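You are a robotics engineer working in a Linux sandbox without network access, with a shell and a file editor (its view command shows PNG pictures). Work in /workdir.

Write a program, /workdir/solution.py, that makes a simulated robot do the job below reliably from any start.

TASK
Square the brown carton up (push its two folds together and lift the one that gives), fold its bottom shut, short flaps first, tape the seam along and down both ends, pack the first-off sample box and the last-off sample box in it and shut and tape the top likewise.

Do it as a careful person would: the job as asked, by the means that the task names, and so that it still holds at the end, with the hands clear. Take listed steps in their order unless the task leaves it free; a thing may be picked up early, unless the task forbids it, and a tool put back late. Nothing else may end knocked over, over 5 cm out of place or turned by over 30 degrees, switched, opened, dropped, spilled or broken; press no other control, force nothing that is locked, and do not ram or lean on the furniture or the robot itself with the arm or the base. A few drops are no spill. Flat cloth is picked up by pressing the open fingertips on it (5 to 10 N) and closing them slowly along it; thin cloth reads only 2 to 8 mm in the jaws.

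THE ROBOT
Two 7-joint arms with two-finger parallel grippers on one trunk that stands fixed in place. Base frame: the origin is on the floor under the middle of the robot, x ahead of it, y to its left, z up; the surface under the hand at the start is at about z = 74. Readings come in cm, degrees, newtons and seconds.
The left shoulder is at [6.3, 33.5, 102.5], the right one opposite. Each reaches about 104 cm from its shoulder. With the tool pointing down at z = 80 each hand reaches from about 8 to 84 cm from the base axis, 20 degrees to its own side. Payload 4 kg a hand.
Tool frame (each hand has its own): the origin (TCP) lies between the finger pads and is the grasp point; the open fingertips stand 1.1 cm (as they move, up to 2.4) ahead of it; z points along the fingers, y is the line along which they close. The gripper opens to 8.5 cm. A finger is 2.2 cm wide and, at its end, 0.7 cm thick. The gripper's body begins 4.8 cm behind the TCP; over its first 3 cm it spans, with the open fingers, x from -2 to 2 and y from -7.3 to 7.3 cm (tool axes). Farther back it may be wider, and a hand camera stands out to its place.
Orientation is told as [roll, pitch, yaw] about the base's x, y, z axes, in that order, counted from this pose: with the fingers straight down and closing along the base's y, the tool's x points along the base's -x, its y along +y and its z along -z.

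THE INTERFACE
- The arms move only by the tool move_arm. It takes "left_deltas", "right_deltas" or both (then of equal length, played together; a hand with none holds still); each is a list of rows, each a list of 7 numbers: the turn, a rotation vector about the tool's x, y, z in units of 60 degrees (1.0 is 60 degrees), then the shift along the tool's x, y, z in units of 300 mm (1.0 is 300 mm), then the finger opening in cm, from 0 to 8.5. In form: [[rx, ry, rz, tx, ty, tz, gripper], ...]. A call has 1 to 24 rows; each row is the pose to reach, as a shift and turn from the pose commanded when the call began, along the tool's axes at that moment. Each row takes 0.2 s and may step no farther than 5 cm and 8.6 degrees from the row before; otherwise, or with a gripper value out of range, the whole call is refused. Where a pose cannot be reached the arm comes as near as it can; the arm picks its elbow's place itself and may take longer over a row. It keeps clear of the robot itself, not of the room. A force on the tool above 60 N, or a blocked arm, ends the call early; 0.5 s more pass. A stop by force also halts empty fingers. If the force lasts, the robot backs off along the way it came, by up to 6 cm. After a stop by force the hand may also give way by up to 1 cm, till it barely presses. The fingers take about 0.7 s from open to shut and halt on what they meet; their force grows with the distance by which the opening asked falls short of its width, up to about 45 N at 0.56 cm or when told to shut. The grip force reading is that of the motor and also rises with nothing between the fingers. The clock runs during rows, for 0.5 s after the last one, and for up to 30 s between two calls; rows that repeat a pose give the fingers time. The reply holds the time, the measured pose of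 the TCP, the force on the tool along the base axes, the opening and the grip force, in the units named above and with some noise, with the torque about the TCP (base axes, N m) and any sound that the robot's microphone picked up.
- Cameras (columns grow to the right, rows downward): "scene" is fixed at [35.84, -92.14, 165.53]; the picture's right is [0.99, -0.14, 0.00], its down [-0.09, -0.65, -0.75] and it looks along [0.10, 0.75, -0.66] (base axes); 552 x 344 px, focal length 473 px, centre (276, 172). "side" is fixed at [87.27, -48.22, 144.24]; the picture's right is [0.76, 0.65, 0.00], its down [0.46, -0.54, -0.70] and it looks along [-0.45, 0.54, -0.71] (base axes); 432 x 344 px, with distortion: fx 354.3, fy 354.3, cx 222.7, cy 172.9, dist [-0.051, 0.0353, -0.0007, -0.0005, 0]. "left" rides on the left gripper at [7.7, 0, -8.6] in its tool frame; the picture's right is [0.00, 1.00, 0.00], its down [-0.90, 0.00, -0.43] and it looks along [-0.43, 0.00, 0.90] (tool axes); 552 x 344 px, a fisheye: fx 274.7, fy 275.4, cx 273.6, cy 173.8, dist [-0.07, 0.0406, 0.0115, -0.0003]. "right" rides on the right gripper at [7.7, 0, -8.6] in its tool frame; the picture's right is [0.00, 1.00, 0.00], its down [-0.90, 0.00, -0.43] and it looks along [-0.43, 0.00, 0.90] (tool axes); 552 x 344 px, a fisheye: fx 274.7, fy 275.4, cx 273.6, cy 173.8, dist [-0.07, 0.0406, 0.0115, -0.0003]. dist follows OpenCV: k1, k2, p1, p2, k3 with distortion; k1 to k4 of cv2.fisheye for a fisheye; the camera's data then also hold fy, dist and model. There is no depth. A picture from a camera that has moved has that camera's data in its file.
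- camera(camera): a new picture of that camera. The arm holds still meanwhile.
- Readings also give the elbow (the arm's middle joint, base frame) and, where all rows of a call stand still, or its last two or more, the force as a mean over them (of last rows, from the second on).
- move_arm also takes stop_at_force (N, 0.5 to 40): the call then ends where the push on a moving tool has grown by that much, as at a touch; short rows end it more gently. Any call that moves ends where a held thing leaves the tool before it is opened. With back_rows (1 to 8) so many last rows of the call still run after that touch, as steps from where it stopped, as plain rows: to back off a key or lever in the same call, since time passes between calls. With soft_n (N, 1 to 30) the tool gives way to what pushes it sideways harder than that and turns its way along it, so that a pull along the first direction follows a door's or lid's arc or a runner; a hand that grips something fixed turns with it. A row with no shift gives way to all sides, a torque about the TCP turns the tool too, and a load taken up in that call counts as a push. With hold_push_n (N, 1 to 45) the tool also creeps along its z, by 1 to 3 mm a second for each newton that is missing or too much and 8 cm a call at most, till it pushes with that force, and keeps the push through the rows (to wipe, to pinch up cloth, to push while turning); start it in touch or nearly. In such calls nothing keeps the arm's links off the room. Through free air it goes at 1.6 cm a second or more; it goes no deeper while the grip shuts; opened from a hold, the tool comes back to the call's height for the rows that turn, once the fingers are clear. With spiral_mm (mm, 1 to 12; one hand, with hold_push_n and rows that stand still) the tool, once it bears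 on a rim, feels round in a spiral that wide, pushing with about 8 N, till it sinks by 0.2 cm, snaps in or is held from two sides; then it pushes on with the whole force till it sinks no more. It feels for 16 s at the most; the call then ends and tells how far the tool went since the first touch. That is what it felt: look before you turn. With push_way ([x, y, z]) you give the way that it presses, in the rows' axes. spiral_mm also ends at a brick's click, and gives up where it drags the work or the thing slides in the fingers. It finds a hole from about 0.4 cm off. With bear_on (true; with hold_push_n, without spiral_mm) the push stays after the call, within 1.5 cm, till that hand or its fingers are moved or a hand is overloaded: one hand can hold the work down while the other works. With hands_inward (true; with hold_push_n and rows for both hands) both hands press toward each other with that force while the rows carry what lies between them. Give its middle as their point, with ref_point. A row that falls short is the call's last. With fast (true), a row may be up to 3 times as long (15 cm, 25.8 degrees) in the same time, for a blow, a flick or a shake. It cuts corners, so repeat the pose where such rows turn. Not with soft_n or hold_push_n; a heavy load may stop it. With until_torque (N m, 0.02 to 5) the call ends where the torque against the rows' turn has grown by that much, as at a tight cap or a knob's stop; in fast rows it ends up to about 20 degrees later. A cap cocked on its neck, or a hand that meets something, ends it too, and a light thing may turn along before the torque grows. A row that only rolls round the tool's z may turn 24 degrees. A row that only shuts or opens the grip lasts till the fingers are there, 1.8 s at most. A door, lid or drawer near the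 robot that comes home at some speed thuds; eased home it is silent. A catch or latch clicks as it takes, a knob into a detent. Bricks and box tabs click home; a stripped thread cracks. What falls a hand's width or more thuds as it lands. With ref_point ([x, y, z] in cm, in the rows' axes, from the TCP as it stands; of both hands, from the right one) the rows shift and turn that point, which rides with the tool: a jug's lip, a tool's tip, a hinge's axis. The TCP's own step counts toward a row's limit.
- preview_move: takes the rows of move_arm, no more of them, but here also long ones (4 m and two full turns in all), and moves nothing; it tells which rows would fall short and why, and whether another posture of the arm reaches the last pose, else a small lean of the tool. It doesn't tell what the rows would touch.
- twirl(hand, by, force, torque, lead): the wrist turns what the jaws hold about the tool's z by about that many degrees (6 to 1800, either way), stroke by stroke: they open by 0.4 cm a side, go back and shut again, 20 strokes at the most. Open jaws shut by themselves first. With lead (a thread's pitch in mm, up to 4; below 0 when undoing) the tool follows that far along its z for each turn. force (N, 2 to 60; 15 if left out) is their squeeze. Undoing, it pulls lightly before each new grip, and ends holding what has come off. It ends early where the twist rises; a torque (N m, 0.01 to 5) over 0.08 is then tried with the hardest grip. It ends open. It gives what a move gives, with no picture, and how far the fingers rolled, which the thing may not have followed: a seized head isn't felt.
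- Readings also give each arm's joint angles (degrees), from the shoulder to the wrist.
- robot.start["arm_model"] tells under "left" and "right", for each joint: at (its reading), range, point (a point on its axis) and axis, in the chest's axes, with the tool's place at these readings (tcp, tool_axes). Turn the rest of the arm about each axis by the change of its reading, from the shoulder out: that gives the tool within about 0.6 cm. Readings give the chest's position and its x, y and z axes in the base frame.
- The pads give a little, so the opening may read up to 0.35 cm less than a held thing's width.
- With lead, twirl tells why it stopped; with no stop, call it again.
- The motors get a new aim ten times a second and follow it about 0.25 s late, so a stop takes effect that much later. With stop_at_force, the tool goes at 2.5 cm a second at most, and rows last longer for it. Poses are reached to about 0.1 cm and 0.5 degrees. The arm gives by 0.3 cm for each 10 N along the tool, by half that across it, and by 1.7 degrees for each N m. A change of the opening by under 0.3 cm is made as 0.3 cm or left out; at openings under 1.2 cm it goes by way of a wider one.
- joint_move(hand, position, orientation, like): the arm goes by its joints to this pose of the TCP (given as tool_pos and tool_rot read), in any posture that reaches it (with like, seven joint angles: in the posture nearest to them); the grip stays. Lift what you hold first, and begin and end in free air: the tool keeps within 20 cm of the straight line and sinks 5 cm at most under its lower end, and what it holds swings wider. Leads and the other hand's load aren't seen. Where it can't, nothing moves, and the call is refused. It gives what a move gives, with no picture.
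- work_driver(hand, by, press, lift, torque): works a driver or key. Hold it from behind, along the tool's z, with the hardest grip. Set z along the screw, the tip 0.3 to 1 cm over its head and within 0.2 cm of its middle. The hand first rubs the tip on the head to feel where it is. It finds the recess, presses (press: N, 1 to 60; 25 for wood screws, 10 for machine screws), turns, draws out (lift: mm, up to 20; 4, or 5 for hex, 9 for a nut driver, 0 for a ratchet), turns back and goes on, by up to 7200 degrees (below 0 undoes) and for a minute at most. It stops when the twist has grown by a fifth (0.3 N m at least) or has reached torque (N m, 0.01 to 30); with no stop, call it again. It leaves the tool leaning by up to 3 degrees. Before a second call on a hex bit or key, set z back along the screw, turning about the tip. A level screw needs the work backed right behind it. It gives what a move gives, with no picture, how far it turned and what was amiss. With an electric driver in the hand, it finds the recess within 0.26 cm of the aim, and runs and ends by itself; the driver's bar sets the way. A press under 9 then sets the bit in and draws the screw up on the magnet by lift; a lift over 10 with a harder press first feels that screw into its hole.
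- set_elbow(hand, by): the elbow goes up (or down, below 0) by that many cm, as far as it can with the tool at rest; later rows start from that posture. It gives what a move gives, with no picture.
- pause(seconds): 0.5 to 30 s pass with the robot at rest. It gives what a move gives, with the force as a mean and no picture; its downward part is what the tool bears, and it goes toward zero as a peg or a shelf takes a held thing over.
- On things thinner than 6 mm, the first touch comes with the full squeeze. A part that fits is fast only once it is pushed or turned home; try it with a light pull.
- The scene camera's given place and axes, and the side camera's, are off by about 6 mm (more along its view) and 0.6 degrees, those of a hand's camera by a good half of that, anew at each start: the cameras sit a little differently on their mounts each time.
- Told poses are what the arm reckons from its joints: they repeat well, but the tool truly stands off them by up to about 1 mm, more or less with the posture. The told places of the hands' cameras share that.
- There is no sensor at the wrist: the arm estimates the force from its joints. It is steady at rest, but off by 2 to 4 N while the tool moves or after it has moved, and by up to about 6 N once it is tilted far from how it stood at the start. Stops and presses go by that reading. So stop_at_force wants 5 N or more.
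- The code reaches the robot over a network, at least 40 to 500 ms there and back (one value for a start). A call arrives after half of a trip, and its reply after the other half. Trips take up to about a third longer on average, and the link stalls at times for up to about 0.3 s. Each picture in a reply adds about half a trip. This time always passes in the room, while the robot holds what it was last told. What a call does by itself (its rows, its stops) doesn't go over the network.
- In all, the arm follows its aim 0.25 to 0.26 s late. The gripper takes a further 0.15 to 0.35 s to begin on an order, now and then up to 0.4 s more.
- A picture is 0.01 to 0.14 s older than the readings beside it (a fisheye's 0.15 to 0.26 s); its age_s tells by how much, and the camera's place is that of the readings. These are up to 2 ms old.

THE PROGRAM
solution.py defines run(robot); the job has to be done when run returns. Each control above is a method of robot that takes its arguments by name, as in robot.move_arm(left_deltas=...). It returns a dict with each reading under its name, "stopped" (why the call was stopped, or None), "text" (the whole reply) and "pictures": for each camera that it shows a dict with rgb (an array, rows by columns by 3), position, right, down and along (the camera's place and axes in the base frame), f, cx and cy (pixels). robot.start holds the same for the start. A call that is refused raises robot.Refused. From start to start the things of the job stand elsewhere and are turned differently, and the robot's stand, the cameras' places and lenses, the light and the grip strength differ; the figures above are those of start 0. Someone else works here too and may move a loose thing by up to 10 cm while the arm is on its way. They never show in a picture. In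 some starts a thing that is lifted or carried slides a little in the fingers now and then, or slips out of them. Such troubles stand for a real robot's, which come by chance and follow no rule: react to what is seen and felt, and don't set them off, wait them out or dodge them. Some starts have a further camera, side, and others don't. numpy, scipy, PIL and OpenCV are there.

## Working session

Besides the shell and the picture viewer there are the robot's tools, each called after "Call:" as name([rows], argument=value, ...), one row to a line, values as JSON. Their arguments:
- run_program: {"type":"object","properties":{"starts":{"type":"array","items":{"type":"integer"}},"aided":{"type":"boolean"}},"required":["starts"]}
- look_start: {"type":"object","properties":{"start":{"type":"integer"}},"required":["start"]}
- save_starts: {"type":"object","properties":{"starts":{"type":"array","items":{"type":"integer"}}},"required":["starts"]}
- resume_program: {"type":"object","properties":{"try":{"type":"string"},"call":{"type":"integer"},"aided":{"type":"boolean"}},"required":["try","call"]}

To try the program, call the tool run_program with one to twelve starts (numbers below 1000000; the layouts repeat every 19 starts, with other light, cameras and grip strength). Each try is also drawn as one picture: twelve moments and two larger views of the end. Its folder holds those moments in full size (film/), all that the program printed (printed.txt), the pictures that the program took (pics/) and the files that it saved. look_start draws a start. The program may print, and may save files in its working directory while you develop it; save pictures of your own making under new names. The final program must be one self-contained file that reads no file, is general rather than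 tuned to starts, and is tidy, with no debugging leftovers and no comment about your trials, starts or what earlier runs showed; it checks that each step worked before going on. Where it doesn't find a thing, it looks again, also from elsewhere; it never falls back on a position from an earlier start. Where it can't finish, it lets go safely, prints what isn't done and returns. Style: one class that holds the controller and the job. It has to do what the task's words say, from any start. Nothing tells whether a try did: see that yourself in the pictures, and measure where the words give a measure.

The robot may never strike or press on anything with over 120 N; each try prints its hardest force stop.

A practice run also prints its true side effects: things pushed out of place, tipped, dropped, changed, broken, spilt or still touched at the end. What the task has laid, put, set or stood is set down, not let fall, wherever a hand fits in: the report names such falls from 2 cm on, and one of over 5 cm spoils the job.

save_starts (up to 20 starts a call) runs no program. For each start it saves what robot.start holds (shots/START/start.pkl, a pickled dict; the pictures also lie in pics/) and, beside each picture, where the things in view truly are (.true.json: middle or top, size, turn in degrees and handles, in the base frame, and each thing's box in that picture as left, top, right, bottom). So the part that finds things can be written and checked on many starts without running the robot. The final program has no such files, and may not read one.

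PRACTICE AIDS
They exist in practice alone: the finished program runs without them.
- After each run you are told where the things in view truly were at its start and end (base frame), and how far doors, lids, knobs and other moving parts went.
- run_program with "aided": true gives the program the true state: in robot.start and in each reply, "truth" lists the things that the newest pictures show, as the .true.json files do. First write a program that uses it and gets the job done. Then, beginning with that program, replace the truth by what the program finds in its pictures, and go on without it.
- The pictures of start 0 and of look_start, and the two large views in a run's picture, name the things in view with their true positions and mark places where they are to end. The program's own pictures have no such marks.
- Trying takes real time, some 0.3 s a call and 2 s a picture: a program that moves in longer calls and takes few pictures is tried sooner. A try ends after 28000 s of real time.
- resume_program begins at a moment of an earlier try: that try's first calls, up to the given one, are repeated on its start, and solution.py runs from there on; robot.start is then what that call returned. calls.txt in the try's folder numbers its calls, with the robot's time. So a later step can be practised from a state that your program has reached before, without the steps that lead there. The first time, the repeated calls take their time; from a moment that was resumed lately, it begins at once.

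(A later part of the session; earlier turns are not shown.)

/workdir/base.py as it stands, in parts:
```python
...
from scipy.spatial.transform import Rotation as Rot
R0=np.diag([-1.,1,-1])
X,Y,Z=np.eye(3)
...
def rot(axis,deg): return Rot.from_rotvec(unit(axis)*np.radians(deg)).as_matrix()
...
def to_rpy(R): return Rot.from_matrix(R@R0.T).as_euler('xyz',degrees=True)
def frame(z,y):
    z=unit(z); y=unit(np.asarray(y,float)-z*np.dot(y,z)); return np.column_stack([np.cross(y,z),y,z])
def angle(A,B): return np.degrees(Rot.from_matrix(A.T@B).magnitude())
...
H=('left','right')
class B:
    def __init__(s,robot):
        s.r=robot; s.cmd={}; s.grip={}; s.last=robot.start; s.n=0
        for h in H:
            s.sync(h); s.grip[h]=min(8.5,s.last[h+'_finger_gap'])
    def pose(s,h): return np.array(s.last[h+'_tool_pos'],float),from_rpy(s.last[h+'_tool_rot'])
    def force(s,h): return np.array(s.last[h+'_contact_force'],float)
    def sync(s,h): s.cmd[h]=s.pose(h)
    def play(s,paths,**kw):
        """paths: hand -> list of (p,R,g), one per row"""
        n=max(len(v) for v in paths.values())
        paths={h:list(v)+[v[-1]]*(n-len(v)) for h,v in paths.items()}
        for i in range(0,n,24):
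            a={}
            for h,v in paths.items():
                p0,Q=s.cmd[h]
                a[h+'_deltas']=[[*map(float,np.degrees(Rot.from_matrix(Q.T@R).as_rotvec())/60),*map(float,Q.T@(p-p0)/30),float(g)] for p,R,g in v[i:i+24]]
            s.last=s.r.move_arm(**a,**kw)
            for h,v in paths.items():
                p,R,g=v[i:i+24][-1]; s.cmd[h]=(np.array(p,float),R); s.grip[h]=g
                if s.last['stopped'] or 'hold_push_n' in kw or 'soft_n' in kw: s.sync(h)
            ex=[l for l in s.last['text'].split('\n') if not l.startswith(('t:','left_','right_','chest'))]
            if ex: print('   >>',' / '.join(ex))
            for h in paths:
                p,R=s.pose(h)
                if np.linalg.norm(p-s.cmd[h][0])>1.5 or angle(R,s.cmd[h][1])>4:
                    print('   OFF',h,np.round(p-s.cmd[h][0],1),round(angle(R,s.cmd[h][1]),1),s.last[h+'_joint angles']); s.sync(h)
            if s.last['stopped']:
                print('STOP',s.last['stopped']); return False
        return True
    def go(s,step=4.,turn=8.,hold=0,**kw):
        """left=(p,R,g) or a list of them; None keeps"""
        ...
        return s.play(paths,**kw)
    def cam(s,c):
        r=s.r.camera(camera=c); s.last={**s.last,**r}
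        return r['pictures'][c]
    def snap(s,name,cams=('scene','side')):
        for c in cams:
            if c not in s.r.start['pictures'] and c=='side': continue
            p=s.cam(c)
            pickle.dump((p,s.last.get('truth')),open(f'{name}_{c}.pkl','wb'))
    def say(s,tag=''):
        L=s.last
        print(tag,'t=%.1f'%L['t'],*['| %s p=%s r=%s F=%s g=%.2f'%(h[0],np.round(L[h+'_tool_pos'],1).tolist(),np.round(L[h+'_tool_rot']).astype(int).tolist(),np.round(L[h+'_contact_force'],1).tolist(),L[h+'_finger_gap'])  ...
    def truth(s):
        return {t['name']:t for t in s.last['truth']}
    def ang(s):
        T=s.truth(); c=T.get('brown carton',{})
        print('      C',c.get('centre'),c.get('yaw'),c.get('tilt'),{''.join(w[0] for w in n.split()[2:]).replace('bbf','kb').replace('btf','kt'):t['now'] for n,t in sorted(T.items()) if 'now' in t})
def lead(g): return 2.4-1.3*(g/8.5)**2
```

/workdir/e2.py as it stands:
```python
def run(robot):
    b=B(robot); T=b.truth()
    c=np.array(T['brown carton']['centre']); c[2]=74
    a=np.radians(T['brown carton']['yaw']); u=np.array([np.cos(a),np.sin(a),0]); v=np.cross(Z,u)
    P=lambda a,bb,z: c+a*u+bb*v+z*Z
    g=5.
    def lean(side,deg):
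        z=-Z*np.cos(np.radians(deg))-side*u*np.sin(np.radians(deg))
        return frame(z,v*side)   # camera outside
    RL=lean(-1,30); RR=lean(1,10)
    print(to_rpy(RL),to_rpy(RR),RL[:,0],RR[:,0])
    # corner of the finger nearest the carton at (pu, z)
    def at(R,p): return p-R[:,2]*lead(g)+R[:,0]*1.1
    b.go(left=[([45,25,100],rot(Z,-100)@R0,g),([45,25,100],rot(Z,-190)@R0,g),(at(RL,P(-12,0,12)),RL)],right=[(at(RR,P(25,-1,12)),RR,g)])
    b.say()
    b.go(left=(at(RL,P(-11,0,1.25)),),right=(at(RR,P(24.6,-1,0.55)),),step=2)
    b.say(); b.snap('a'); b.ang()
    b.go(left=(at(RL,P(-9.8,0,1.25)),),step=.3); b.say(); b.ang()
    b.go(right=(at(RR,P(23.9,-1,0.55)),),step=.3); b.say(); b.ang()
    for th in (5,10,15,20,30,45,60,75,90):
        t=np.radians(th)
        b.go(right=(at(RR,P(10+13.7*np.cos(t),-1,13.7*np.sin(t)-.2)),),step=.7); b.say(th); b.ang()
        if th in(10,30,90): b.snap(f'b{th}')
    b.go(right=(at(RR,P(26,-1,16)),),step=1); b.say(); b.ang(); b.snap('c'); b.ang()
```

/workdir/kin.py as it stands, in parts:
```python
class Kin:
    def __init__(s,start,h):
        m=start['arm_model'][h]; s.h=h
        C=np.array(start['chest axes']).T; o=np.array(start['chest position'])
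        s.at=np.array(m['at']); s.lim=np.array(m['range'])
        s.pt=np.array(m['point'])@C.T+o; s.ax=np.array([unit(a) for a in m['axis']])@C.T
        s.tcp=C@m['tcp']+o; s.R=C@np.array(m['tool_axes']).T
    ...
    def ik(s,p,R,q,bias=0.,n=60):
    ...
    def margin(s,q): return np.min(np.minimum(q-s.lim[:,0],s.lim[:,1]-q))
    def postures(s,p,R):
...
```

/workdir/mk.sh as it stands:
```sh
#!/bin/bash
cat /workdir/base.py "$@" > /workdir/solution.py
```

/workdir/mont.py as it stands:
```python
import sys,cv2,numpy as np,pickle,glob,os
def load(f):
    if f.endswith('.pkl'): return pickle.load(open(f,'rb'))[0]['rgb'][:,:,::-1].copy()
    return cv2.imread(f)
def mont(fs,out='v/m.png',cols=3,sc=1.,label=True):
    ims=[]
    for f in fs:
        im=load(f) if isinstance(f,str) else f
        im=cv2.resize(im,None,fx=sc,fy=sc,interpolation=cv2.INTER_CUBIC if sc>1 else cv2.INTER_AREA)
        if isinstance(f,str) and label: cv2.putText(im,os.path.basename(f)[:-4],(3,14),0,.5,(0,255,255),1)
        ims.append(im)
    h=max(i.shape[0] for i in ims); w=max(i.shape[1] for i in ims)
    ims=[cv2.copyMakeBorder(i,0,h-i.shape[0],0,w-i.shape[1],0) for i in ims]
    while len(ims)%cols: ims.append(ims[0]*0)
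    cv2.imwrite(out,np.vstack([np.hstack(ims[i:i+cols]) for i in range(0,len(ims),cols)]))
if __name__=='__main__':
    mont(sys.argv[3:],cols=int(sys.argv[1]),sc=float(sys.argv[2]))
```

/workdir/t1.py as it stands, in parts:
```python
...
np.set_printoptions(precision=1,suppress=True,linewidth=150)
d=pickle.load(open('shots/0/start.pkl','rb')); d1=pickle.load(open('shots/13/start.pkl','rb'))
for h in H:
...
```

```bash
cd /workdir; python3 - <<'E'
s=open('base.py').read()
s=s.replace("class B:",open('kin.py').read()+"class B:")
s=s.replace("s.n=0\n","s.n=0\n        s.kin=KIN(robot)\n")
s=s.replace("    def cam(s,c):","""    def jump(s,h,p,R,like=None):
        k=s.kin[h]; p=np.array(p,float)
        if like is None:
            c=k.postures(p,R); c.sort(key=lambda q:-min(k.margin(q),40)+(q[5]<0)*30+abs(q[4])/10); like=c[0]
        else: like=k.ik(p,R,like,bias=.1)[0]
        s.last=s.r.joint_move(hand=h,position=p.tolist(),orientation=to_rpy(R).tolist(),like=[float(x) for x in like])
        s.sync(h); print('jump',h,np.round(like),s.last[h+'_joint angles'],s.last['stopped'])
    def cam(s,c):""")
import pickle
d=pickle.load(open('shots/0/start.pkl','rb'))
M={k:d[k] for k in('arm_model','chest axes','chest position')}
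s+=f"MODEL={M!r}\ndef KIN(robot): return {{h:Kin(MODEL,h) for h in H}}\n"
open('base.py','w').write(s)
s=open('e2.py').read()
s=s.replace("frame(z,v*side)","frame(z,v*side)").replace("""    b.go(left=[([45,25,100],rot(Z,-100)@R0,g),([45,25,100],rot(Z,-190)@R0,g),(at(RL,P(-12,0,12)),RL)],right=[(at(RR,P(25,-1,12)),RR,g)])
""","""    b.jump('left',at(RL,P(-12,0,16)),RL); b.jump('right',at(RR,P(25,-1,16)),RR); b.grip={'left':g,'right':g}
""").replace("return p-R[:,2]*lead(g)+R[:,0]*1.1","return p-R[:,2]*lead(g)+R[:,0]*1.1")
s=s.replace("RL=lean(-1,30)","RL=lean(-1,30)")
open('e2.py','w').write(s)
exec(open('base.py').read())
u=np.array([0,-1.,0]);v=X
for side,deg in((-1,30),(1,10)):
    z=-Z*np.cos(np.radians(deg))-side*u*np.sin(np.radians(deg)); print(frame(z,v*side)[:,0], frame(z,-v*side)[:,0])
E
```

```text
[ 0.        -0.8660254  0.5      ] [ 0.         0.8660254 -0.5      ]
[-0.          0.98480775  0.17364818] [ 0.         -0.98480775 -0.17364818]
```

```bash
cd /workdir; sed -i 's/frame(z,v\*side)/frame(z,-v*side)/; s/P(-9.8,0,1.25)),),step=.3/P(-9.5,0,1.25)),),step=.3/' e2.py; ./mk.sh e2.py
```

```text
(no output)
```

Call:
run_program(starts=[0], aided=true)

```text
start 0: the program ran to its end; ended at 47 s after 25 calls; force stops 0; side effects: sample carton left is still touched; picture: runs/003_start0/film.png
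truly, at the start (base frame, cm): brown carton middle [49.0, -4.4, 74.2], turned -98.0 degrees; first-off sample box middle [48.6, 20.9, 77.4], turned -154.0 degrees; brown carton inside top [44.6, -3.8, 81.3], turned -98.0 degrees; last-off sample box middle [38.9, 23.1, 77.4], turned 178.0 degrees; brown carton back wall middle [47.0, -18.3, 75.1], turned to 178.0 degrees (shut 90.0, open 0.0); brown carton back top flap middle [55.6, -19.5, 75.1], turned to 0.0 degrees (shut 90.0, open 0.0); brown carton right wall middle [46.6, -21.3, 74.4], turned to 2.0 degrees (shut 90.0, open 0.0); brown carton back bottom flap middle [38.5, -17.1, 75.1], turned to 0.0 degrees (shut 90.0, open 0.0); red tape gun middle [49.1, -38.5, 76.9], turned 24.0 degrees; brown carton front top flap middle [57.6, -5.6, 74.2], turned to 0.0 degrees (shut 90.0, open 0.0); brown carton left wall middle [49.4, -1.4, 74.8], turned to 2.0 degrees (shut 90.0, open 0.0); brown carton left top flap middle [57.6, -2.6, 74.8], turned to 0.0 degrees (shut 90.0, open 0.0); brown carton front bottom flap middle [40.5, -3.2, 74.2], turned to 0.0 degrees (shut 90.0, open 0.0); brown carton left bottom flap middle [41.3, -0.3, 74.8], turned to 0.0 degrees (shut 90.0, open 0.0); leaflet middle [78.2, 6.0, 87.3], turned -78.0 degrees
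truly, at the end (base frame, cm): brown carton middle [50.5, 3.8, 74.2], turned -100.0 degrees; first-off sample box middle [48.7, 21.3, 77.4], turned -149.0 degrees; brown carton inside top [46.1, 4.6, 81.3], turned -100.0 degrees; last-off sample box middle [38.9, 23.1, 77.4], turned 178.0 degrees; brown carton left wall middle [51.0, 6.8, 74.8], turned to 2.0 degrees (shut 90.0, open 0.0); brown carton left top flap middle [59.1, 5.4, 74.8], turned to 0.2 degrees (shut 90.0, open 0.0); brown carton left bottom flap middle [42.9, 8.2, 74.8], turned to 0.2 degrees (shut 90.0, open 0.0); brown carton front top flap middle [59.0, 2.4, 74.2], turned to 0.0 degrees (shut 90.0, open 0.0); brown carton front bottom flap middle [42.0, 5.3, 74.2], turned to 0.0 degrees (shut 90.0, open 0.0); red tape gun middle [49.3, -39.1, 76.9], turned 21.0 degrees; brown carton back wall middle [48.2, -9.9, 75.1], turned to 178.0 degrees (shut 90.0, open 0.0); brown carton back top flap middle [56.7, -11.4, 75.0], turned to 0.3 degrees (shut 90.0, open 0.0); brown carton back bottom flap middle [39.6, -8.5, 75.0], turned to 0.3 degrees (shut 90.0, open 0.0); brown carton right wall middle [47.7, -12.9, 74.4], turned to 2.0 degrees (shut 90.0, open 0.0); brown carton right top flap middle [55.8, -14.3, 74.4], turned to 0.1 degrees (shut 90.0, open 0.0); brown carton right bottom flap middle [39.5, -11.5, 74.4], turned to 0.1 degrees (shut 90.0, open 0.0)
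truly, parts that move: brown carton back wall turns from 90 (shut) to 0 (open) degrees: 178 at the start, 177.9 to 178 on the way, 178 at the end; brown carton back top flap turns from 90 (shut) to 0 (open) degrees: 0 at the start, 0 to 0.3 on the way, 0.3 at the end; brown carton right wall turns from 90 (shut) to 0 (open) degrees: 2 at the start, 2 to 2.1 on the way, 2 at the end; brown carton back bottom flap turns from 90 (shut) to 0 (open) degrees: 0 at the start, 0 to 0.3 on the way, 0.3 at the end; brown carton front top flap turns from 90 (shut) to 0 (open) degrees: 0 at the start, 0 to 0 on the way, 0 at the end; brown carton left wall turns from 90 (shut) to 0 (open) degrees: 2 at the start, 2 to 2.1 on the way, 2 at the end; brown carton left top flap turns from 90 (shut) to 0 (open) degrees: 0 at the start, 0 to 0.2 on the way, 0.2 at the end; brown carton front bottom flap turns from 90 (shut) to 0 (open) degrees: 0 at the start, 0 to 0 on the way, 0 at the end
g=5.08 | r p=[44.7, -27.9, 82.5] r=[0, -10, 82] F=[-0.4, -9.5, 1.5] g=5.04
      C [49.3, -3.4, 75.9] -98.0 10 {'kb': 0.0, 'kt': 0.0, 'bw': 178.0, 'fbf': 0.0, 'ftf': 0.0, 'lbf': 0.0, 'ltf': 0.0, 'lw': 2.1}
   >> right joints allow a turn about the tool's z of: [130.0, -340.0]
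45 t=34.9 | l p=[51.0, 7.9, 76.8] r=[0, -29, -98] F=[2.7, 15.3, 9.7] g=5.04 | r p=[45.0, -26.2, 85.4] r=[0, -9, 81] F=[-3.4, -19.8, 4.9] g=5.04
      C [49.7, -2.2, 76.7] -99.0 15 {'kb': 0.0, 'kt': 0.0, 'bw': 177.9, 'fbf': 0.0, 'ftf': 0.0, 'lbf': 0.0, 'ltf': 0.0, 'lw': 2.1, 'rbf': -0.0, 'rtf': -0.0, 'rw': 2.1}
   >> right joints allow a turn about the tool's z of: [130.0, -350.0]
   OFF right [-0.1 -1.5  0.3] 2.0 [9.6, 24.0, 4.2, 112.1, -15.0, 42.7, -94.2]
60 t=36.9 | l p=[51.5, 8.2, 77.2] r=[1, -29, -97] F=[5.9, 20.0, 16.3] g=5.20 | r p=[45.4, -23.8, 87.7] r=[0, -9, 81] F=[-4.4, -27.5, 8.8] g=5.08
      C [50.2, -0.5, 77.4] -99.0 19 {'kb': 0.0, 'kt': 0.0, 'bw': 178.0, 'fbf': 0.0, 'ftf': 0.0, 'lbf': 0.0, 'ltf': 0.0, 'lw': 2.1, 'rbf': -0.0, 'rtf': -0.0, 'rw': 2.0}
   >> right joints allow a turn about the tool's z of: [120.0, -350.0] / stopped in row 7 (left hand): the held thing left the tool; the commanded pose is now the measured one
STOP stopped in row 7 (left hand): the held thing left the tool; the commanded pose is now the measured one
75 t=39.2 | l p=[51.2, 8.0, 76.9] r=[0, -29, -98] F=[1.7, 1.8, 1.1] g=5.29 | r p=[45.8, -19.3, 88.6] r=[0, -9, 81] F=[0.5, 2.4, 0.3] g=5.04
      C [50.5, 3.9, 74.2] -100.0 0 {'kb': 0.3, 'kt': 0.3, 'bw': 178.0, 'fbf': -0.0, 'ftf': -0.0, 'lbf': 0.2, 'ltf': 0.2, 'lw': 2.0, 'rbf': 0.1, 'rtf': 0.1, 'rw': 2.0}
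   >> right joints allow a turn about the tool's z of: [120.0, -350.0]
90 t=41.3 | l p=[51.3, 8.0, 77.2] r=[0, -29, -98] F=[1.1, 2.5, 3.6] g=5.04 | r p=[46.5, -15.6, 89.2] r=[0, -9, 81] F=[0.6, -0.1, -1.1] g=5.04
      C [50.5, 3.8, 74.2] -100.0 0 {'kb': 0.3, 'kt': 0.3, 'bw': 178.0, 'fbf': 0.0, 'ftf': 0.0, 'lbf': 0.2, 'ltf': 0.2, 'lw': 2.0, 'rbf': 0.1, 'rtf': 0.1, 'rw': 2.0}
   >> right joints allow a turn about the tool's z of: [150.0, -350.0]
 t=46.4 | l p=[51.3, 8.0, 77.2] r=[0, -29, -98] F=[1.0, 2.6, 3.9] g=5.04 | r p=[44.2, -31.5, 91.7] r=[0, -9, 81] F=[0.2, 2.5, 0.9] g=5.04
      C [50.5, 3.8, 74.2] -100.0 0 {'kb': 0.3, 'kt': 0.3, 'bw': 178.0, 'fbf': 0.0, 'ftf': 0.0, 'lbf': 0.2, 'ltf': 0.2, 'lw': 2.0, 'rw': 2.0}
      C [50.5, 3.8, 74.2] -100.0 0 {'kb': 0.3, 'kt': 0.3, 'bw': 178.0, 'fbf': 0.0, 'ftf': 0.0, 'lbf': 0.2, 'ltf': 0.2, 'lw': 2.0}
```

```bash
cd /workdir; head -30 runs/003_start0/printed.txt | grep -v '>>' | cut -c1-170; python3 mont.py 3 1 runs/003_start0/{a,b10,b30}_s*.pkl
```

```text
[-2.54444375e-14 -3.00000000e+01 -9.80000000e+01] [ 6.36110936e-15 -1.00000000e+01  8.20000000e+01] [ 0.12052744  0.8575973  -0.5       ] [-0.13705875 -0.97522367 -0.1736
jump left [  6.  34.  -5.  95. -34.  55. -72.] [7.2, 33.8, -4.3, 94.7, -33.9, 55.4, -72.4] None
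jump right [ -4.  19.   0. 111. -13.  50. -85.] [-2.6, 18.6, 2.3, 111.2, -14.0, 50.4, -84.0] None
 t=18.1 | l p=[50.9, 9.4, 91.1] r=[0, -30, -98] F=[0.0, 0.6, -0.4] g=8.51 | r p=[44.4, -30.4, 91.8] r=[0, -10, 82] F=[-0.4, 1.4, 0.5] g=8.51
 t=20.4 | l p=[51.1, 8.2, 77.0] r=[0, -28, -98] F=[1.7, -2.7, 9.7] g=5.04 | r p=[44.4, -29.9, 76.6] r=[-1, -10, 83] F=[0.2, 3.8, 9.6] g=5.04
      C [49.0, -4.4, 74.2] -98.0 0 {'kb': 0.0, 'kt': 0.0, 'bw': 178.0, 'fbf': 0.0, 'ftf': 0.0, 'lbf': 0.0, 'ltf': 0.0, 'lw': 2.0}
 t=23.1 | l p=[50.6, 6.8, 76.5] r=[0, -30, -98] F=[1.4, -1.6, 1.8] g=5.04 | r p=[44.4, -29.9, 76.6] r=[-1, -10, 83] F=[-0.1, 3.6, 9.7] g=5.04
      C [49.0, -4.4, 74.2] -98.0 0 {'kb': 0.0, 'kt': 0.0, 'bw': 178.0, 'fbf': 0.0, 'ftf': 0.0, 'lbf': 0.0, 'ltf': 0.0, 'lw': 2.0}
 t=24.4 | l p=[50.6, 6.8, 76.5] r=[0, -30, -98] F=[1.4, -1.6, 1.6] g=5.04 | r p=[44.5, -29.5, 76.6] r=[-1, -10, 82] F=[-2.0, -2.6, 9.8] g=5.04
      C [49.0, -4.4, 74.2] -98.0 0 {'kb': 0.0, 'kt': 0.0, 'bw': 178.0, 'fbf': 0.0, 'ftf': 0.0, 'lbf': 0.0, 'ltf': 0.0, 'lw': 2.0}
5 t=25.4 | l p=[50.7, 6.8, 76.5] r=[0, -30, -98] F=[1.1, -1.1, 2.9] g=5.04 | r p=[44.4, -29.2, 76.8] r=[0, -10, 82] F=[0.0, -0.4, -0.7] g=5.04
      C [49.1, -4.1, 74.2] -98.0 0 {'kb': 0.0, 'kt': 0.0, 'bw': 178.0, 'fbf': 0.0, 'ftf': 0.0, 'lbf': 0.0, 'ltf': 0.0, 'lw': 2.0}
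10 t=26.6 | l p=[50.7, 6.9, 76.5] r=[0, -30, -98] F=[0.7, 0.6, 2.8] g=5.04 | r p=[44.5, -29.0, 77.9] r=[0, -10, 82] F=[0.1, -1.5, -0.7] g=5.04
      C [49.1, -4.0, 74.5] -98.0 2 {'kb': 0.0, 'kt': 0.0, 'bw': 178.0, 'fbf': 0.0, 'ftf': 0.0, 'lbf': 0.0, 'ltf': 0.0, 'lw': 2.0}
15 t=28.7 | l p=[50.7, 7.0, 76.5] r=[0, -30, -98] F=[0.7, 1.8, 2.7] g=5.04 | r p=[44.5, -28.8, 79.0] r=[0, -10, 82] F=[0.4, -5.6, -0.9] g=5.04
      C [49.1, -3.9, 74.9] -98.0 4 {'kb': 0.0, 'kt': 0.0, 'bw': 178.0, 'fbf': 0.0, 'ftf': 0.0, 'lbf': 0.0, 'ltf': 0.0, 'lw': 2.0}
20 t=29.8 | l p=[50.7, 7.1, 76.5] r=[0, -30, -98] F=[0.8, 3.0, 3.1] g=5.04 | r p=[44.6, -28.6, 80.2] r=[0, -10, 82] F=[-0.6, -4.9, -0.5] g=5.04
      C [49.2, -3.8, 75.2] -98.0 6 {'kb': 0.0, 'kt': 0.0, 'bw': 178.0, 'fbf': 0.0, 'ftf': 0.0, 'lbf': 0.0, 'ltf': 0.0, 'lw': 2.0}
30 t=31.4 | l p=[50.9, 7.4, 76.6] r=[0, -30, -98] F=[1.2, 7.5, 4.7] g=5.08 | r p=[44.7, -27.9, 82.5] r=[0, -10, 82] F=[-0.4, -9.5, 1.5] g=5.04
      C [49.3, -3.4, 75.9] -98.0 10 {'kb': 0.0, 'kt': 0.0, 'bw': 178.0, 'fbf': 0.0, 'ftf': 0.0, 'lbf': 0.0, 'ltf': 0.0, 'lw': 2.1}
45 t=34.9 | l p=[51.0, 7.9, 76.8] r=[0, -29, -98] F=[2.7, 15.3, 9.7] g=5.04 | r p=[45.0, -26.2, 85.4] r=[0, -9, 81] F=[-3.4, -19.8, 4.9] g=5.04
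```

View /workdir/v/m.png

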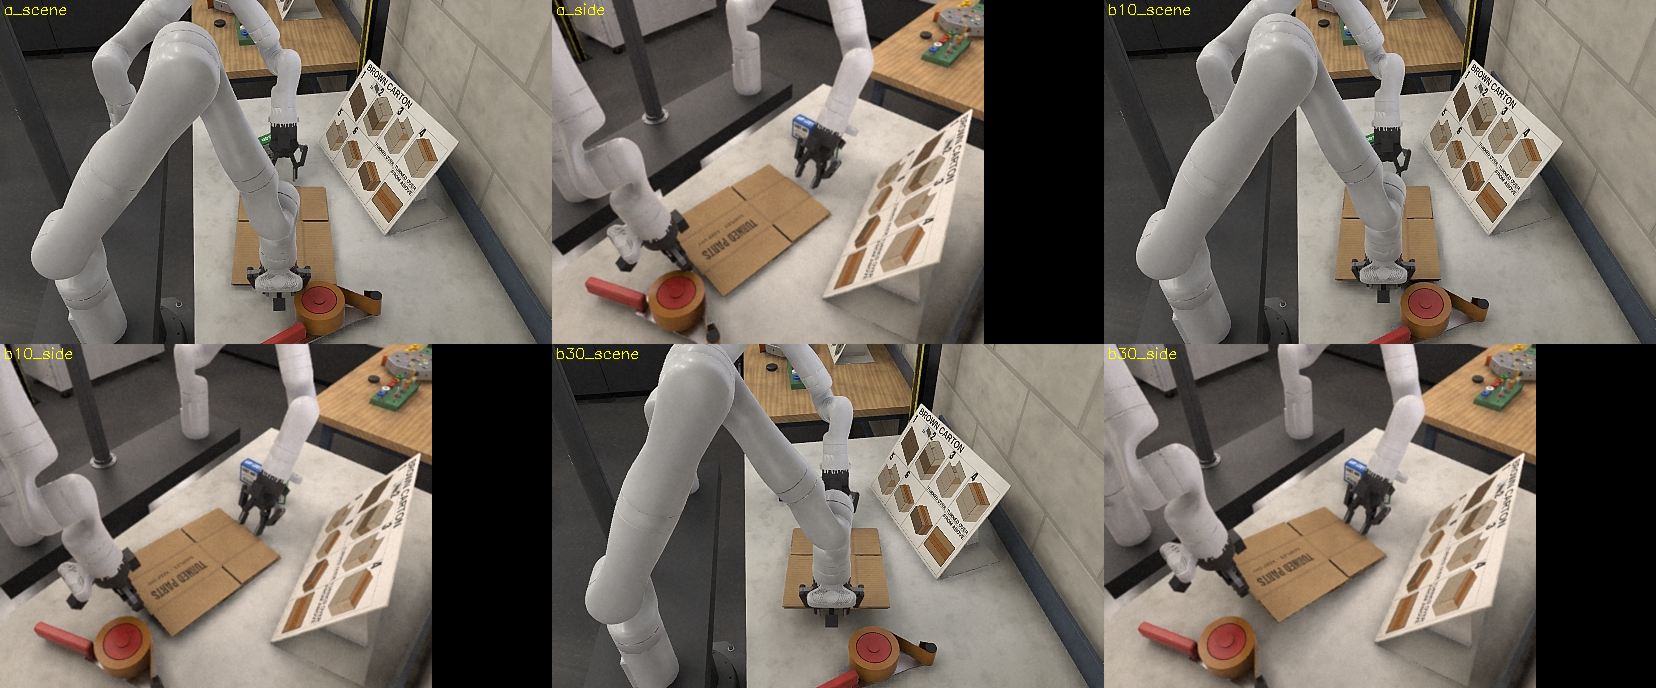

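```bash
cd /workdir; python3 - <<'E'
s=open('base.py').read()
s=s.replace("R0=np.diag","""_L=[]
def print(*a):
    if not _L: _L.append(open('log.txt','w'))
    _L[0].write(' '.join(map(str,a))+'\\n'); _L[0].flush()
R0=np.diag""",1)
s=s.replace("('t:','left_','right_','chest')","('t:','left_','right_','chest','left joints allow','right joints allow')")
s=s.replace("np.linalg.norm(p-s.cmd[h][0])>1.5 or angle(R,s.cmd[h][1])>4:","'commanded pose is now' in s.last['text'] or 'short' in s.last['text']:")
s=s.replace("""        print(tag,'t=%.1f'%L['t'],*['| %s p=%s r=%s F=%s g=%.2f'%(h[0],np.round(L[h+'_tool_pos'],1).tolist(),np.round(L[h+'_tool_rot']).astype(int).tolist(),np.round(L[h+'_contact_force'],1).tolist(),L[h+'_finger_gap']) for h in H])""",
"""        f=lambda v,n=1:','.join('%.*f'%(n,x) for x in v)
        print(tag,'t%.0f'%L['t'],*['|%s %s F %s g%.1f'%(h[0],f(L[h+'_tool_pos']),f(L[h+'_contact_force'],0),L[h+'_finger_gap']) for h in hands],s.angs())""")
s=s.replace("def say(s,tag=''):","def say(s,tag='',hands=H):")
i=s.index("    def ang(s):"); j=s.index("def lead(")
s=s[:i]+'''    def angs(s):
        if 'truth' not in s.last: return ''
        T=s.truth(); c=T.get('brown carton',{}); g=lambda n:('%.0f'%T['brown carton '+n]['now'] if 'brown carton '+n in T else '-')
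        w=[T['brown carton '+n]['now'] for n in('right wall','left wall') if 'brown carton '+n in T]+[180-T['brown carton '+n]['now'] for n in('back wall',) if 'brown carton '+n in T]
        return '|C %s y%s t%s W%s B %s T %s'%(','.join(map(str,c.get('centre',[]))),c.get('yaw'),c.get('tilt'),'%.1f'%w[0] if w else '-',*[','.join(g(n+' '+e+' flap') for n in('left','right','front','back')) for e in('bottom','top')])
'''+s[j:]
open('base.py','w').write(s)
E
cat > e2.py <<'E'
def run(robot):
    b=B(robot); T=b.truth()
    c=np.array(T['brown carton']['centre']); c[2]=74
    a=np.radians(T['brown carton']['yaw']); u=np.array([np.cos(a),np.sin(a),0]); v=np.cross(Z,u)
    P=lambda a,bb,z: c+a*u+bb*v+z*Z
    g=5.
    def lean(side,deg):
        z=-Z*np.cos(np.radians(deg))-side*u*np.sin(np.radians(deg))
        return frame(z,-v*side)   # camera outside
    RL=lean(-1,0); RR=lean(1,0)
    def at(R,p): return p-R[:,2]*lead(g)+R[:,0]*1.1
    b.jump('left',at(RL,P(-12,0,16)),RL); b.jump('right',at(RR,P(25,0,16)),RR); b.grip={'left':g,'right':g}
    b.go(left=(at(RL,P(-11,0,1)),),right=(at(RR,P(25,0,1)),),step=3)
    b.say(); b.snap('a',['side'])
    for z in (.4,.2,.0,-.2):
        b.go(left=(at(RL,P(-11,0,z)),),right=(at(RR,P(25,0,z)),),step=3); b.say(z)
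    b.go(left=(at(RL,P(-10.1,0,.15)),),right=(at(RR,P(24.1,0,.15)),),step=.3); b.say()
    for d in (.3,.6):
        b.go(left=(at(RL,P(-10.1+d,0,.15)),),right=(at(RR,P(24.1-d,0,.15)),),step=.3); b.say(d)
    for d in (.6,.9,1.2,1.5,1.8,2.1,2.4):
        b.go(left=(at(RL,P(-10.1+d,0,.15)),),right=(at(RR,P(24.0-d,0,2.6)),),step=.5); b.say(d)
        if b.truth()['brown carton left wall']['now']>4: break
    b.snap('b',['side'])
E
./mk.sh e2.py
```

```text
(no output)
```

Call:
run_program(starts=[3], aided=true)

```text
start 3: the program ran to its end; ended at 31 s after 19 calls; force stops 0; side effects: sample carton right is still touched; sample carton back is still touched; sample carton left is still touched; picture: runs/004_start3/film.png
truly, at the start (base frame, cm): brown carton middle [43.5, 1.8, 74.2], turned -79.0 degrees; first-off sample box middle [33.0, 26.8, 77.4], turned 150.0 degrees; brown carton inside top [39.1, 0.9, 81.3], turned -79.0 degrees; last-off sample box middle [54.5, 23.0, 77.4], turned 91.0 degrees; brown carton back wall middle [46.2, -11.9, 75.1], turned to 178.0 degrees (shut 90.0, open 0.0); brown carton back bottom flap middle [37.8, -13.6, 75.1], turned to 0.0 degrees (shut 90.0, open 0.0); brown carton right wall middle [46.8, -14.9, 74.4], turned to 2.0 degrees (shut 90.0, open 0.0); brown carton back top flap middle [54.7, -10.2, 75.1], turned to 0.0 degrees (shut 90.0, open 0.0); brown carton right bottom flap middle [38.7, -16.5, 74.4], turned to -0.0 degrees (shut 90.0, open 0.0); brown carton right top flap middle [54.9, -13.2, 74.4], turned to -0.0 degrees (shut 90.0, open 0.0); brown carton left wall middle [42.9, 4.8, 74.8], turned to 2.0 degrees (shut 90.0, open 0.0); brown carton front bottom flap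 middle [35.0, 0.1, 74.2], turned to 0.0 degrees (shut 90.0, open 0.0); brown carton left bottom flap middle [34.8, 3.1, 74.8], turned to 0.0 degrees (shut 90.0, open 0.0); brown carton front top flap middle [51.9, 3.5, 74.2], turned to 0.0 degrees (shut 90.0, open 0.0); brown carton left top flap middle [51.0, 6.4, 74.8], turned to 0.0 degrees (shut 90.0, open 0.0); leaflet middle [75.4, -3.9, 87.3], turned -91.0 degrees
truly, at the end (base frame, cm): brown carton middle [43.5, 1.7, 74.2], turned -79.0 degrees; first-off sample box middle [33.0, 26.8, 77.4], turned 150.0 degrees; brown carton inside top [39.1, 0.8, 81.3], turned -79.0 degrees; last-off sample box middle [54.5, 23.0, 77.4], turned 91.0 degrees; brown carton left wall middle [42.8, 4.8, 76.1], turned to 12.6 degrees (shut 90.0, open 0.0); brown carton right wall middle [46.8, -14.9, 75.7], turned to 12.6 degrees (shut 90.0, open 0.0); brown carton back wall middle [46.2, -11.7, 77.6], turned to 167.4 degrees (shut 90.0, open 0.0); brown carton left top flap middle [50.9, 6.5, 76.1], turned to -0.0 degrees (shut 90.0, open 0.0); brown carton left bottom flap middle [34.8, 3.2, 76.1], turned to -0.0 degrees (shut 90.0, open 0.0); brown carton right bottom flap middle [38.7, -16.5, 75.7], turned to -0.0 degrees (shut 90.0, open 0.0); brown carton right top flap middle [54.9, -13.2, 75.7], turned to -0.0 degrees (shut 90.0, open 0.0); brown carton front top flap middle [51.9, 3.4, 74.2], turned to 0.0 degrees (shut 90.0, open 0.0); brown carton back bottom flap middle [37.7, -13.4, 77.6], turned to -0.0 degrees (shut 90.0, open 0.0); brown carton back top flap middle [54.6, -10.0, 77.6], turned to -0.0 degrees (shut 90.0, open 0.0); brown carton front bottom flap middle [35.0, 0.0, 74.2], turned to 0.0 degrees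 (shut 90.0, open 0.0); red tape gun middle [42.8, -39.1, 76.9], turned 19.0 degrees
truly, parts that move: brown carton back wall turns from 90 (shut) to 0 (open) degrees: 178 at the start, 167.4 to 178 on the way, 167.4 at the end; brown carton back bottom flap turns from 90 (shut) to 0 (open) degrees: 0 at the start, 0 to 0 on the way, -0 at the end; brown carton right wall turns from 90 (shut) to 0 (open) degrees: 2 at the start, 2 to 12.6 on the way, 12.6 at the end; brown carton back top flap turns from 90 (shut) to 0 (open) degrees: 0 at the start, 0 to 0 on the way, -0 at the end; brown carton right bottom flap turns from 90 (shut) to 0 (open) degrees: -0 at the start, -0 to -0 on the way, -0 at the end; brown carton right top flap turns from 90 (shut) to 0 (open) degrees: -0 at the start, -0 to -0 on the way, -0 at the end; brown carton left wall turns from 90 (shut) to 0 (open) degrees: 2 at the start, 2 to 12.6 on the way, 12.6 at the end; brown carton front bottom flap turns from 90 (shut) to 0 (open) degrees: 0 at the start, 0 to 0 on the way, 0 at the end
```

```bash
cd /workdir; cat > last.sh <<'E'
ls -d /workdir/runs/*/ | tail -1
E
chmod +x last.sh; cat $(./last.sh)log.txt
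```

```text
jump left [  46.   21.   24.  108.  -11.   53. -118.] [45.7, 20.7, 24.1, 108.0, -10.5, 53.3, -117.6] None
jump right [ 15.  25.   4. 100.  -2.  56. -89.] [16.2, 24.6, 5.9, 100.0, -3.2, 55.5, -87.7] None
 t18 |l 41.2,13.7,76.9 F -0,2,1 g5.0 |r 48.5,-23.9,76.9 F 1,1,1 g5.0 |C 43.5,1.8,74.2 y-79.0 t0 W2.0 B 0,-0,0,0 T 0,-0,0,0
0.4 t19 |l 41.3,13.7,76.4 F 0,0,-1 g5.0 |r 48.5,-23.9,76.3 F 1,1,-0 g5.0 |C 43.5,1.8,74.2 y-79.0 t0 W2.0 B 0,-0,0,0 T 0,-,0,0
0.2 t20 |l 41.2,13.7,76.1 F -0,-0,-0 g5.0 |r 48.5,-23.9,76.2 F -1,0,-0 g5.0 |C 43.5,1.8,74.2 y-79.0 t0 W2.0 B 0,-0,0,0 T 0,-,0,0
0.0 t20 |l 41.2,13.7,76.1 F 0,1,1 g5.0 |r 48.5,-23.9,76.1 F -0,1,3 g5.0 |C 43.5,1.8,74.2 y-79.0 t0 W2.0 B 0,-0,0,0 T 0,-,0,0
-0.2 t21 |l 41.3,13.7,76.1 F -0,1,5 g5.0 |r 48.6,-23.9,76.1 F -1,0,7 g5.0 |C 43.5,1.8,74.2 y-79.0 t0 W2.0 B 0,-0,0,0 T 0,-,0,0
 t23 |l 41.4,12.9,76.1 F -2,1,-0 g5.0 |r 48.3,-23.0,76.1 F 0,-1,-1 g5.0 |C 43.5,1.8,74.2 y-79.0 t0 W2.0 B 0,-0,0,0 T 0,-,0,0
0.3 t24 |l 41.5,12.7,76.1 F -1,4,-1 g5.0 |r 48.3,-22.9,76.1 F 1,-4,-1 g5.0 |C 43.5,1.7,74.2 y-79.0 t0 W2.0 B 0,-0,0,0 T 0,-,0,0
0.6 t24 |l 41.5,12.7,76.1 F -1,9,1 g5.0 |r 48.3,-22.9,76.1 F 1,-7,-1 g5.0 |C 43.5,1.8,74.2 y-79.0 t0 W2.0 B 0,-0,0,0 T 0,-,0,0
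0.6 t26 |l 41.5,12.7,76.1 F -1,8,1 g5.0 |r 48.3,-22.8,78.5 F 2,-6,-2 g5.0 |C 43.5,1.8,74.9 y-79.0 t4 W2.0 B 0,-0,0,0 T 0,-,0,0
0.9 t27 |l 41.5,12.7,76.1 F -3,13,2 g5.0 |r 48.3,-22.7,78.6 F 3,-11,-2 g5.0 |C 43.5,1.8,74.9 y-79.0 t4 W2.0 B 0,-0,-0,0 T 0,-,0,0
1.2 t28 |l 41.5,12.6,76.1 F -3,19,4 g5.0 |r 48.3,-22.7,78.6 F 4,-16,-2 g5.0 |C 43.5,1.7,74.9 y-79.0 t4 W2.0 B 0,-0,-0,0 T 0,-,0,0
1.5 t28 |l 41.5,12.6,76.1 F -5,21,5 g5.0 |r 48.2,-22.7,78.6 F 4,-22,-1 g5.0 |C 43.4,1.8,74.9 y-79.0 t4 W2.0 B 0,-0,-0,0 T 0,-,0,0
1.8 t29 |l 41.5,12.6,76.1 F -5,26,6 g5.0 |r 48.2,-22.7,78.6 F 5,-25,-1 g5.0 |C 43.5,1.8,74.9 y-79.0 t4 W2.0 B 0,-0,-0,0 T 0,-,0,0
2.1 t30 |l 41.5,12.6,76.1 F -5,31,8 g5.0 |r 48.2,-22.7,78.6 F 4,-30,0 g5.0 |C 43.5,1.8,74.9 y-79.0 t4 W2.0 B 0,-0,-0,0 T 0,-,0,0
2.4 t31 |l 41.5,12.6,76.1 F -5,35,8 g5.1 |r 48.2,-22.6,78.7 F 6,-33,3 g5.0 |C 43.5,1.7,74.2 y-79.0 t0 W12.6 B -0,-0,0,-0 T -0,-,0,-0
```

```bash
cd /workdir; sed -i 's/^def lead(g).*/def lead(g): return float(np.interp(g,[0,2.5,5,7,8.5],[2.4,2.35,2.08,1.6,1.1]))/' base.py
cat > e3.py <<'E'
def run(robot):
    b=B(robot); T=b.truth()
    c=np.array([43.5,1.7,74]); a=np.radians(-79); u=np.array([np.cos(a),np.sin(a),0]); v=np.cross(Z,u)
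    P=lambda a,bb,z: c+a*u+bb*v+z*Z
    g=5.; b.grip={'left':g,'right':g}
    def lean(side,deg):
        z=-Z*np.cos(np.radians(deg))-side*u*np.sin(np.radians(deg))
        return frame(z,-v*side)   # camera outside
    RL=lean(-1,0); RR=lean(1,0)
    def at(R,p): return p-R[:,2]*lead(g)+R[:,0]*1.1
    b.cmd={'left':(at(RL,P(-10.1+2.4,0,.15)),RL),'right':(at(RR,P(24-2.4,0,2.6)),RR)}
    b.go(left=(at(RL,P(-9.7,0,.15)),),right=(at(RR,P(23.1,0,3.2)),),step=.5); b.say()
    def fold(th,drop=.5): t=np.radians(th); return P(10+14*np.cos(t)-.3,0,14*np.sin(t)-drop+.3)
    for th in (20,30,45):
        b.go(right=(at(RR,fold(th)),),step=1); b.say(th)
    RL=lean(-1,30)
    b.go(left=(at(RL,P(-9.5,0,1.3)),RL)); b.say()
    b.go(right=(at(RR,fold(45)+2*u),),step=1); b.say('rel')
    b.go(right=(at(RR,fold(45,1.5)),),step=1); b.say()
    b.go(left=(at(RL,P(-10.2,0,1.3)),RL),right=(at(RR,fold(60,1.5)),),step=1); b.say()
    for th in (75,90):
        b.go(right=(at(RR,fold(th,1.5)),),step=1); b.say(th)
    b.snap('a',['side'])
    b.go(right=(at(RR,fold(90,1.5)+12*u),),step=1); b.say('rel')
    b.go(right=(None,),hold=20); b.say('wait')
    b.go(right=(at(RR,fold(90,1.5)),),step=1.5); b.say('90')
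    b.go(right=(at(RR,fold(105,2)),),step=1); b.say('105')
    b.go(right=(None,),hold=20); b.say('wait')
    b.go(right=(at(RR,fold(90,1.5)+12*u),),step=1.5); b.say('rel')
    b.snap('b',['side','scene'])
E
./mk.sh e3.py
```

```text
(no output)
```

Call:
resume_program(try="runs/004_start3", call=19, aided=true)

```text
start 3: the program ran to its end; ended at 65 s after 19 calls; force stops 0; side effects: none; picture: runs/005_start3/film.png
truly, at the start (base frame, cm): brown carton middle [43.5, 1.8, 74.2], turned -79.0 degrees; first-off sample box middle [33.0, 26.8, 77.4], turned 150.0 degrees; brown carton inside top [39.1, 0.9, 81.3], turned -79.0 degrees; last-off sample box middle [54.5, 23.0, 77.4], turned 91.0 degrees; brown carton back wall middle [46.2, -11.9, 75.1], turned to 178.0 degrees (shut 90.0, open 0.0); brown carton back bottom flap middle [37.8, -13.6, 75.1], turned to 0.0 degrees (shut 90.0, open 0.0); brown carton right wall middle [46.8, -14.9, 74.4], turned to 2.0 degrees (shut 90.0, open 0.0); brown carton back top flap middle [54.7, -10.2, 75.1], turned to 0.0 degrees (shut 90.0, open 0.0); brown carton right bottom flap middle [38.7, -16.5, 74.4], turned to -0.0 degrees (shut 90.0, open 0.0); brown carton right top flap middle [54.9, -13.2, 74.4], turned to -0.0 degrees (shut 90.0, open 0.0); brown carton left wall middle [42.9, 4.8, 74.8], turned to 2.0 degrees (shut 90.0, open 0.0); brown carton front bottom flap middle [35.0, 0.1, 74.2], turned to 0.0 degrees (shut 90.0, open 0.0); brown carton left bottom flap middle [34.8, 3.1, 74.8], turned to 0.0 degrees (shut 90.0, open 0.0); brown carton front top flap middle [51.9, 3.5, 74.2], turned to 0.0 degrees (shut 90.0, open 0.0); brown carton left top flap middle [51.0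, 6.4, 74.8], turned to 0.0 degrees (shut 90.0, open 0.0); leaflet middle [75.4, -3.9, 87.3], turned -91.0 degrees
truly, at the end (base frame, cm): brown carton middle [43.4, 1.6, 74.2], turned -79.0 degrees; first-off sample box middle [33.0, 26.8, 77.4], turned 150.0 degrees; brown carton inside top [39.0, 0.8, 81.3], turned -79.0 degrees; last-off sample box middle [54.5, 23.0, 77.4], turned 91.0 degrees; brown carton left wall middle [42.6, 6.2, 78.9], turned to 38.9 degrees (shut 90.0, open 0.0); brown carton left top flap middle [50.7, 7.7, 78.9], turned to -0.0 degrees (shut 90.0, open 0.0); brown carton left bottom flap middle [34.5, 4.7, 78.9], turned to -0.0 degrees (shut 90.0, open 0.0); brown carton right wall middle [46.3, -13.7, 78.6], turned to 38.9 degrees (shut 90.0, open 0.0); brown carton back wall middle [45.4, -9.1, 83.4], turned to 141.1 degrees (shut 90.0, open 0.0); brown carton right top flap middle [54.4, -12.2, 78.6], turned to -0.0 degrees (shut 90.0, open 0.0); brown carton right bottom flap middle [38.2, -15.2, 78.6], turned to -0.0 degrees (shut 90.0, open 0.0); brown carton front top flap middle [51.9, 3.2, 74.2], turned to 0.4 degrees (shut 90.0, open 0.0); brown carton front bottom flap middle [34.9, 0.0, 74.2], turned to 0.1 degrees (shut 90.0, open 0.0); brown carton back top flap middle [53.9, -7.5, 83.4], turned to 0.0 degrees (shut 90.0, open 0.0); brown carton back bottom flap middle [37.0, -10.7, 83.4], turned to -0.0 degrees (shut 90.0, open 0.0); red tape gun middle [42.8, -39.1, 76.9], turned 19.0 degrees
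truly, parts that move: brown carton back wall turns from 90 (shut) to 0 (open) degrees: 178 at the start, 85.5 to 178 on the way, 141.1 at the end; brown carton back bottom flap turns from 90 (shut) to 0 (open) degrees: 0 at the start, 0 to 0 on the way, -0 at the end; brown carton right wall turns from 90 (shut) to 0 (open) degrees: 2 at the start, 2 to 94.5 on the way, 38.9 at the end; brown carton back top flap turns from 90 (shut) to 0 (open) degrees: 0 at the start, 0 to 0 on the way, 0 at the end; brown carton right bottom flap turns from 90 (shut) to 0 (open) degrees: -0 at the start, -0 to -0 on the way, -0 at the end; brown carton right top flap turns from 90 (shut) to 0 (open) degrees: -0 at the start, -0 to -0 on the way, -0 at the end; brown carton left wall turns from 90 (shut) to 0 (open) degrees: 2 at the start, 2 to 94.5 on the way, 38.9 at the end; brown carton front bottom flap turns from 90 (shut) to 0 (open) degrees: 0 at the start, 0 to 0.1 on the way, 0.1 at the end
```

```bash
cd /workdir; cat $(./last.sh)log.txt; tail -3 runs/004_start3/calls.txt
```

```text
 t33 |l 41.4,12.8,76.1 F -3,8,-0 g5.0 |r 48.1,-22.5,79.1 F 2,-8,-0 g5.0 |C 43.4,1.8,74.4 y-79.0 t1 W11.4 B -0,-0,0,-0 T -0,-,0,-0
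20 t34 |l 41.4,12.8,76.1 F -3,10,0 g5.0 |r 48.1,-22.3,80.5 F 1,-9,0 g5.0 |C 43.4,1.9,74.8 y-79.0 t4 W11.1 B -0,-0,0,-0 T -0,-,0,-0
30 t35 |l 41.4,13.0,76.1 F -2,12,2 g5.0 |r 48.0,-21.4,82.8 F 1,-9,2 g5.0 |C 43.4,2.0,74.8 y-79.0 t3 W22.0 B -0,-0,0,-0 T -0,-,0,-0
45 t36 |l 41.4,12.8,76.1 F -0,10,2 g5.0 |r 47.5,-19.0,85.7 F 2,-4,0 g5.0 |C 43.4,1.7,74.2 y-79.0 t0 W45.8 B -0,-0,0,-0 T -0,-,0,-0
 t38 |l 41.4,13.3,76.4 F -0,5,-1 g5.0 |r 47.5,-19.0,85.7 F -0,-4,3 g5.0 |C 43.6,1.5,74.7 y-79.0 t3 W49.8 B -0,-0,0,-0 T -0,-,0,-0
rel t39 |l 41.4,13.1,76.4 F -2,1,-1 g5.0 |r 47.8,-20.6,85.7 F 1,2,-0 g5.0 |C 43.6,1.4,75.4 y-79.0 t2 W35.7 B -0,-0,0,-0 T -0,-,0,-0
 t40 |l 41.4,13.3,76.4 F -2,6,-2 g5.0 |r 47.6,-18.9,84.8 F 0,-6,2 g5.0 |C 43.6,1.6,74.6 y-79.0 t2 W49.7 B -0,-0,0,-0 T -0,-,0,-0
 t42 |l 41.2,13.8,76.4 F -1,2,-2 g5.0 |r 46.9,-15.8,86.9 F 1,-4,0 g5.0 |C 43.4,2.0,74.7 y-79.0 t2 W63.3 B -0,-0,0,-0 T -0,-,0,-0
75 t43 |l 41.2,13.8,76.4 F -1,3,-1 g5.0 |r 46.3,-12.4,88.3 F 0,-3,1 g5.0 |C 43.5,2.0,74.8 y-79.0 t2 W79.0 B -0,-0,0,-0 T -0,-,0,-0
90 t45 |l 41.2,13.8,76.4 F -1,4,-1 g5.0 |r 45.6,-8.9,88.8 F 1,-2,0 g5.0 |C 43.5,2.0,74.8 y-79.0 t3 W94.4 B -0,-0,0,-0 T -0,-,0,-0
rel t48 |l 41.2,13.8,76.4 F -1,2,0 g5.0 |r 47.9,-20.7,88.7 F -0,1,-2 g5.0 |C 43.4,1.6,74.2 y-79.0 t0 W38.9 B -0,-0,0,-0 T -0,-0,0,0
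wait t53 |l 41.2,13.8,76.4 F -1,2,0 g5.0 |r 47.9,-20.7,88.7 F 0,1,-2 g5.0 |C 43.4,1.6,74.2 y-79.0 t0 W38.9 B -0,-0,0,-0 T -0,-0,0,0
90 t55 |l 41.2,13.8,76.4 F -1,2,0 g5.0 |r 45.5,-8.8,88.7 F 1,-2,-2 g5.0 |C 43.4,1.6,74.2 y-79.0 t0 W38.9 B -0,-0,0,-0 T -0,-0,0,0
105 t56 |l 41.2,13.8,76.4 F -1,2,0 g5.0 |r 44.9,-5.3,87.8 F 1,-1,-1 g5.0 |C 43.4,1.6,74.2 y-79.0 t0 W38.9 B -0,-0,0,-0 T -0,-0,0,0
wait t61 |l 41.2,13.8,76.4 F -1,2,0 g5.0 |r 44.9,-5.3,87.8 F 0,-1,-0 g5.0 |C 43.4,1.6,74.2 y-79.0 t0 W38.9 B -0,-0,0,-0 T -0,-0,0,0
rel t64 |l 41.2,13.8,76.4 F -1,2,0 g5.0 |r 47.9,-20.7,88.8 F 0,2,-1 g5.0 |C 43.4,1.6,74.2 y-79.0 t0 W38.9 B -0,-0,0,-0 T -0,-0,0,0
17 30.2 s move_arm
18 31.1 s move_arm
19 31.2 s camera
```

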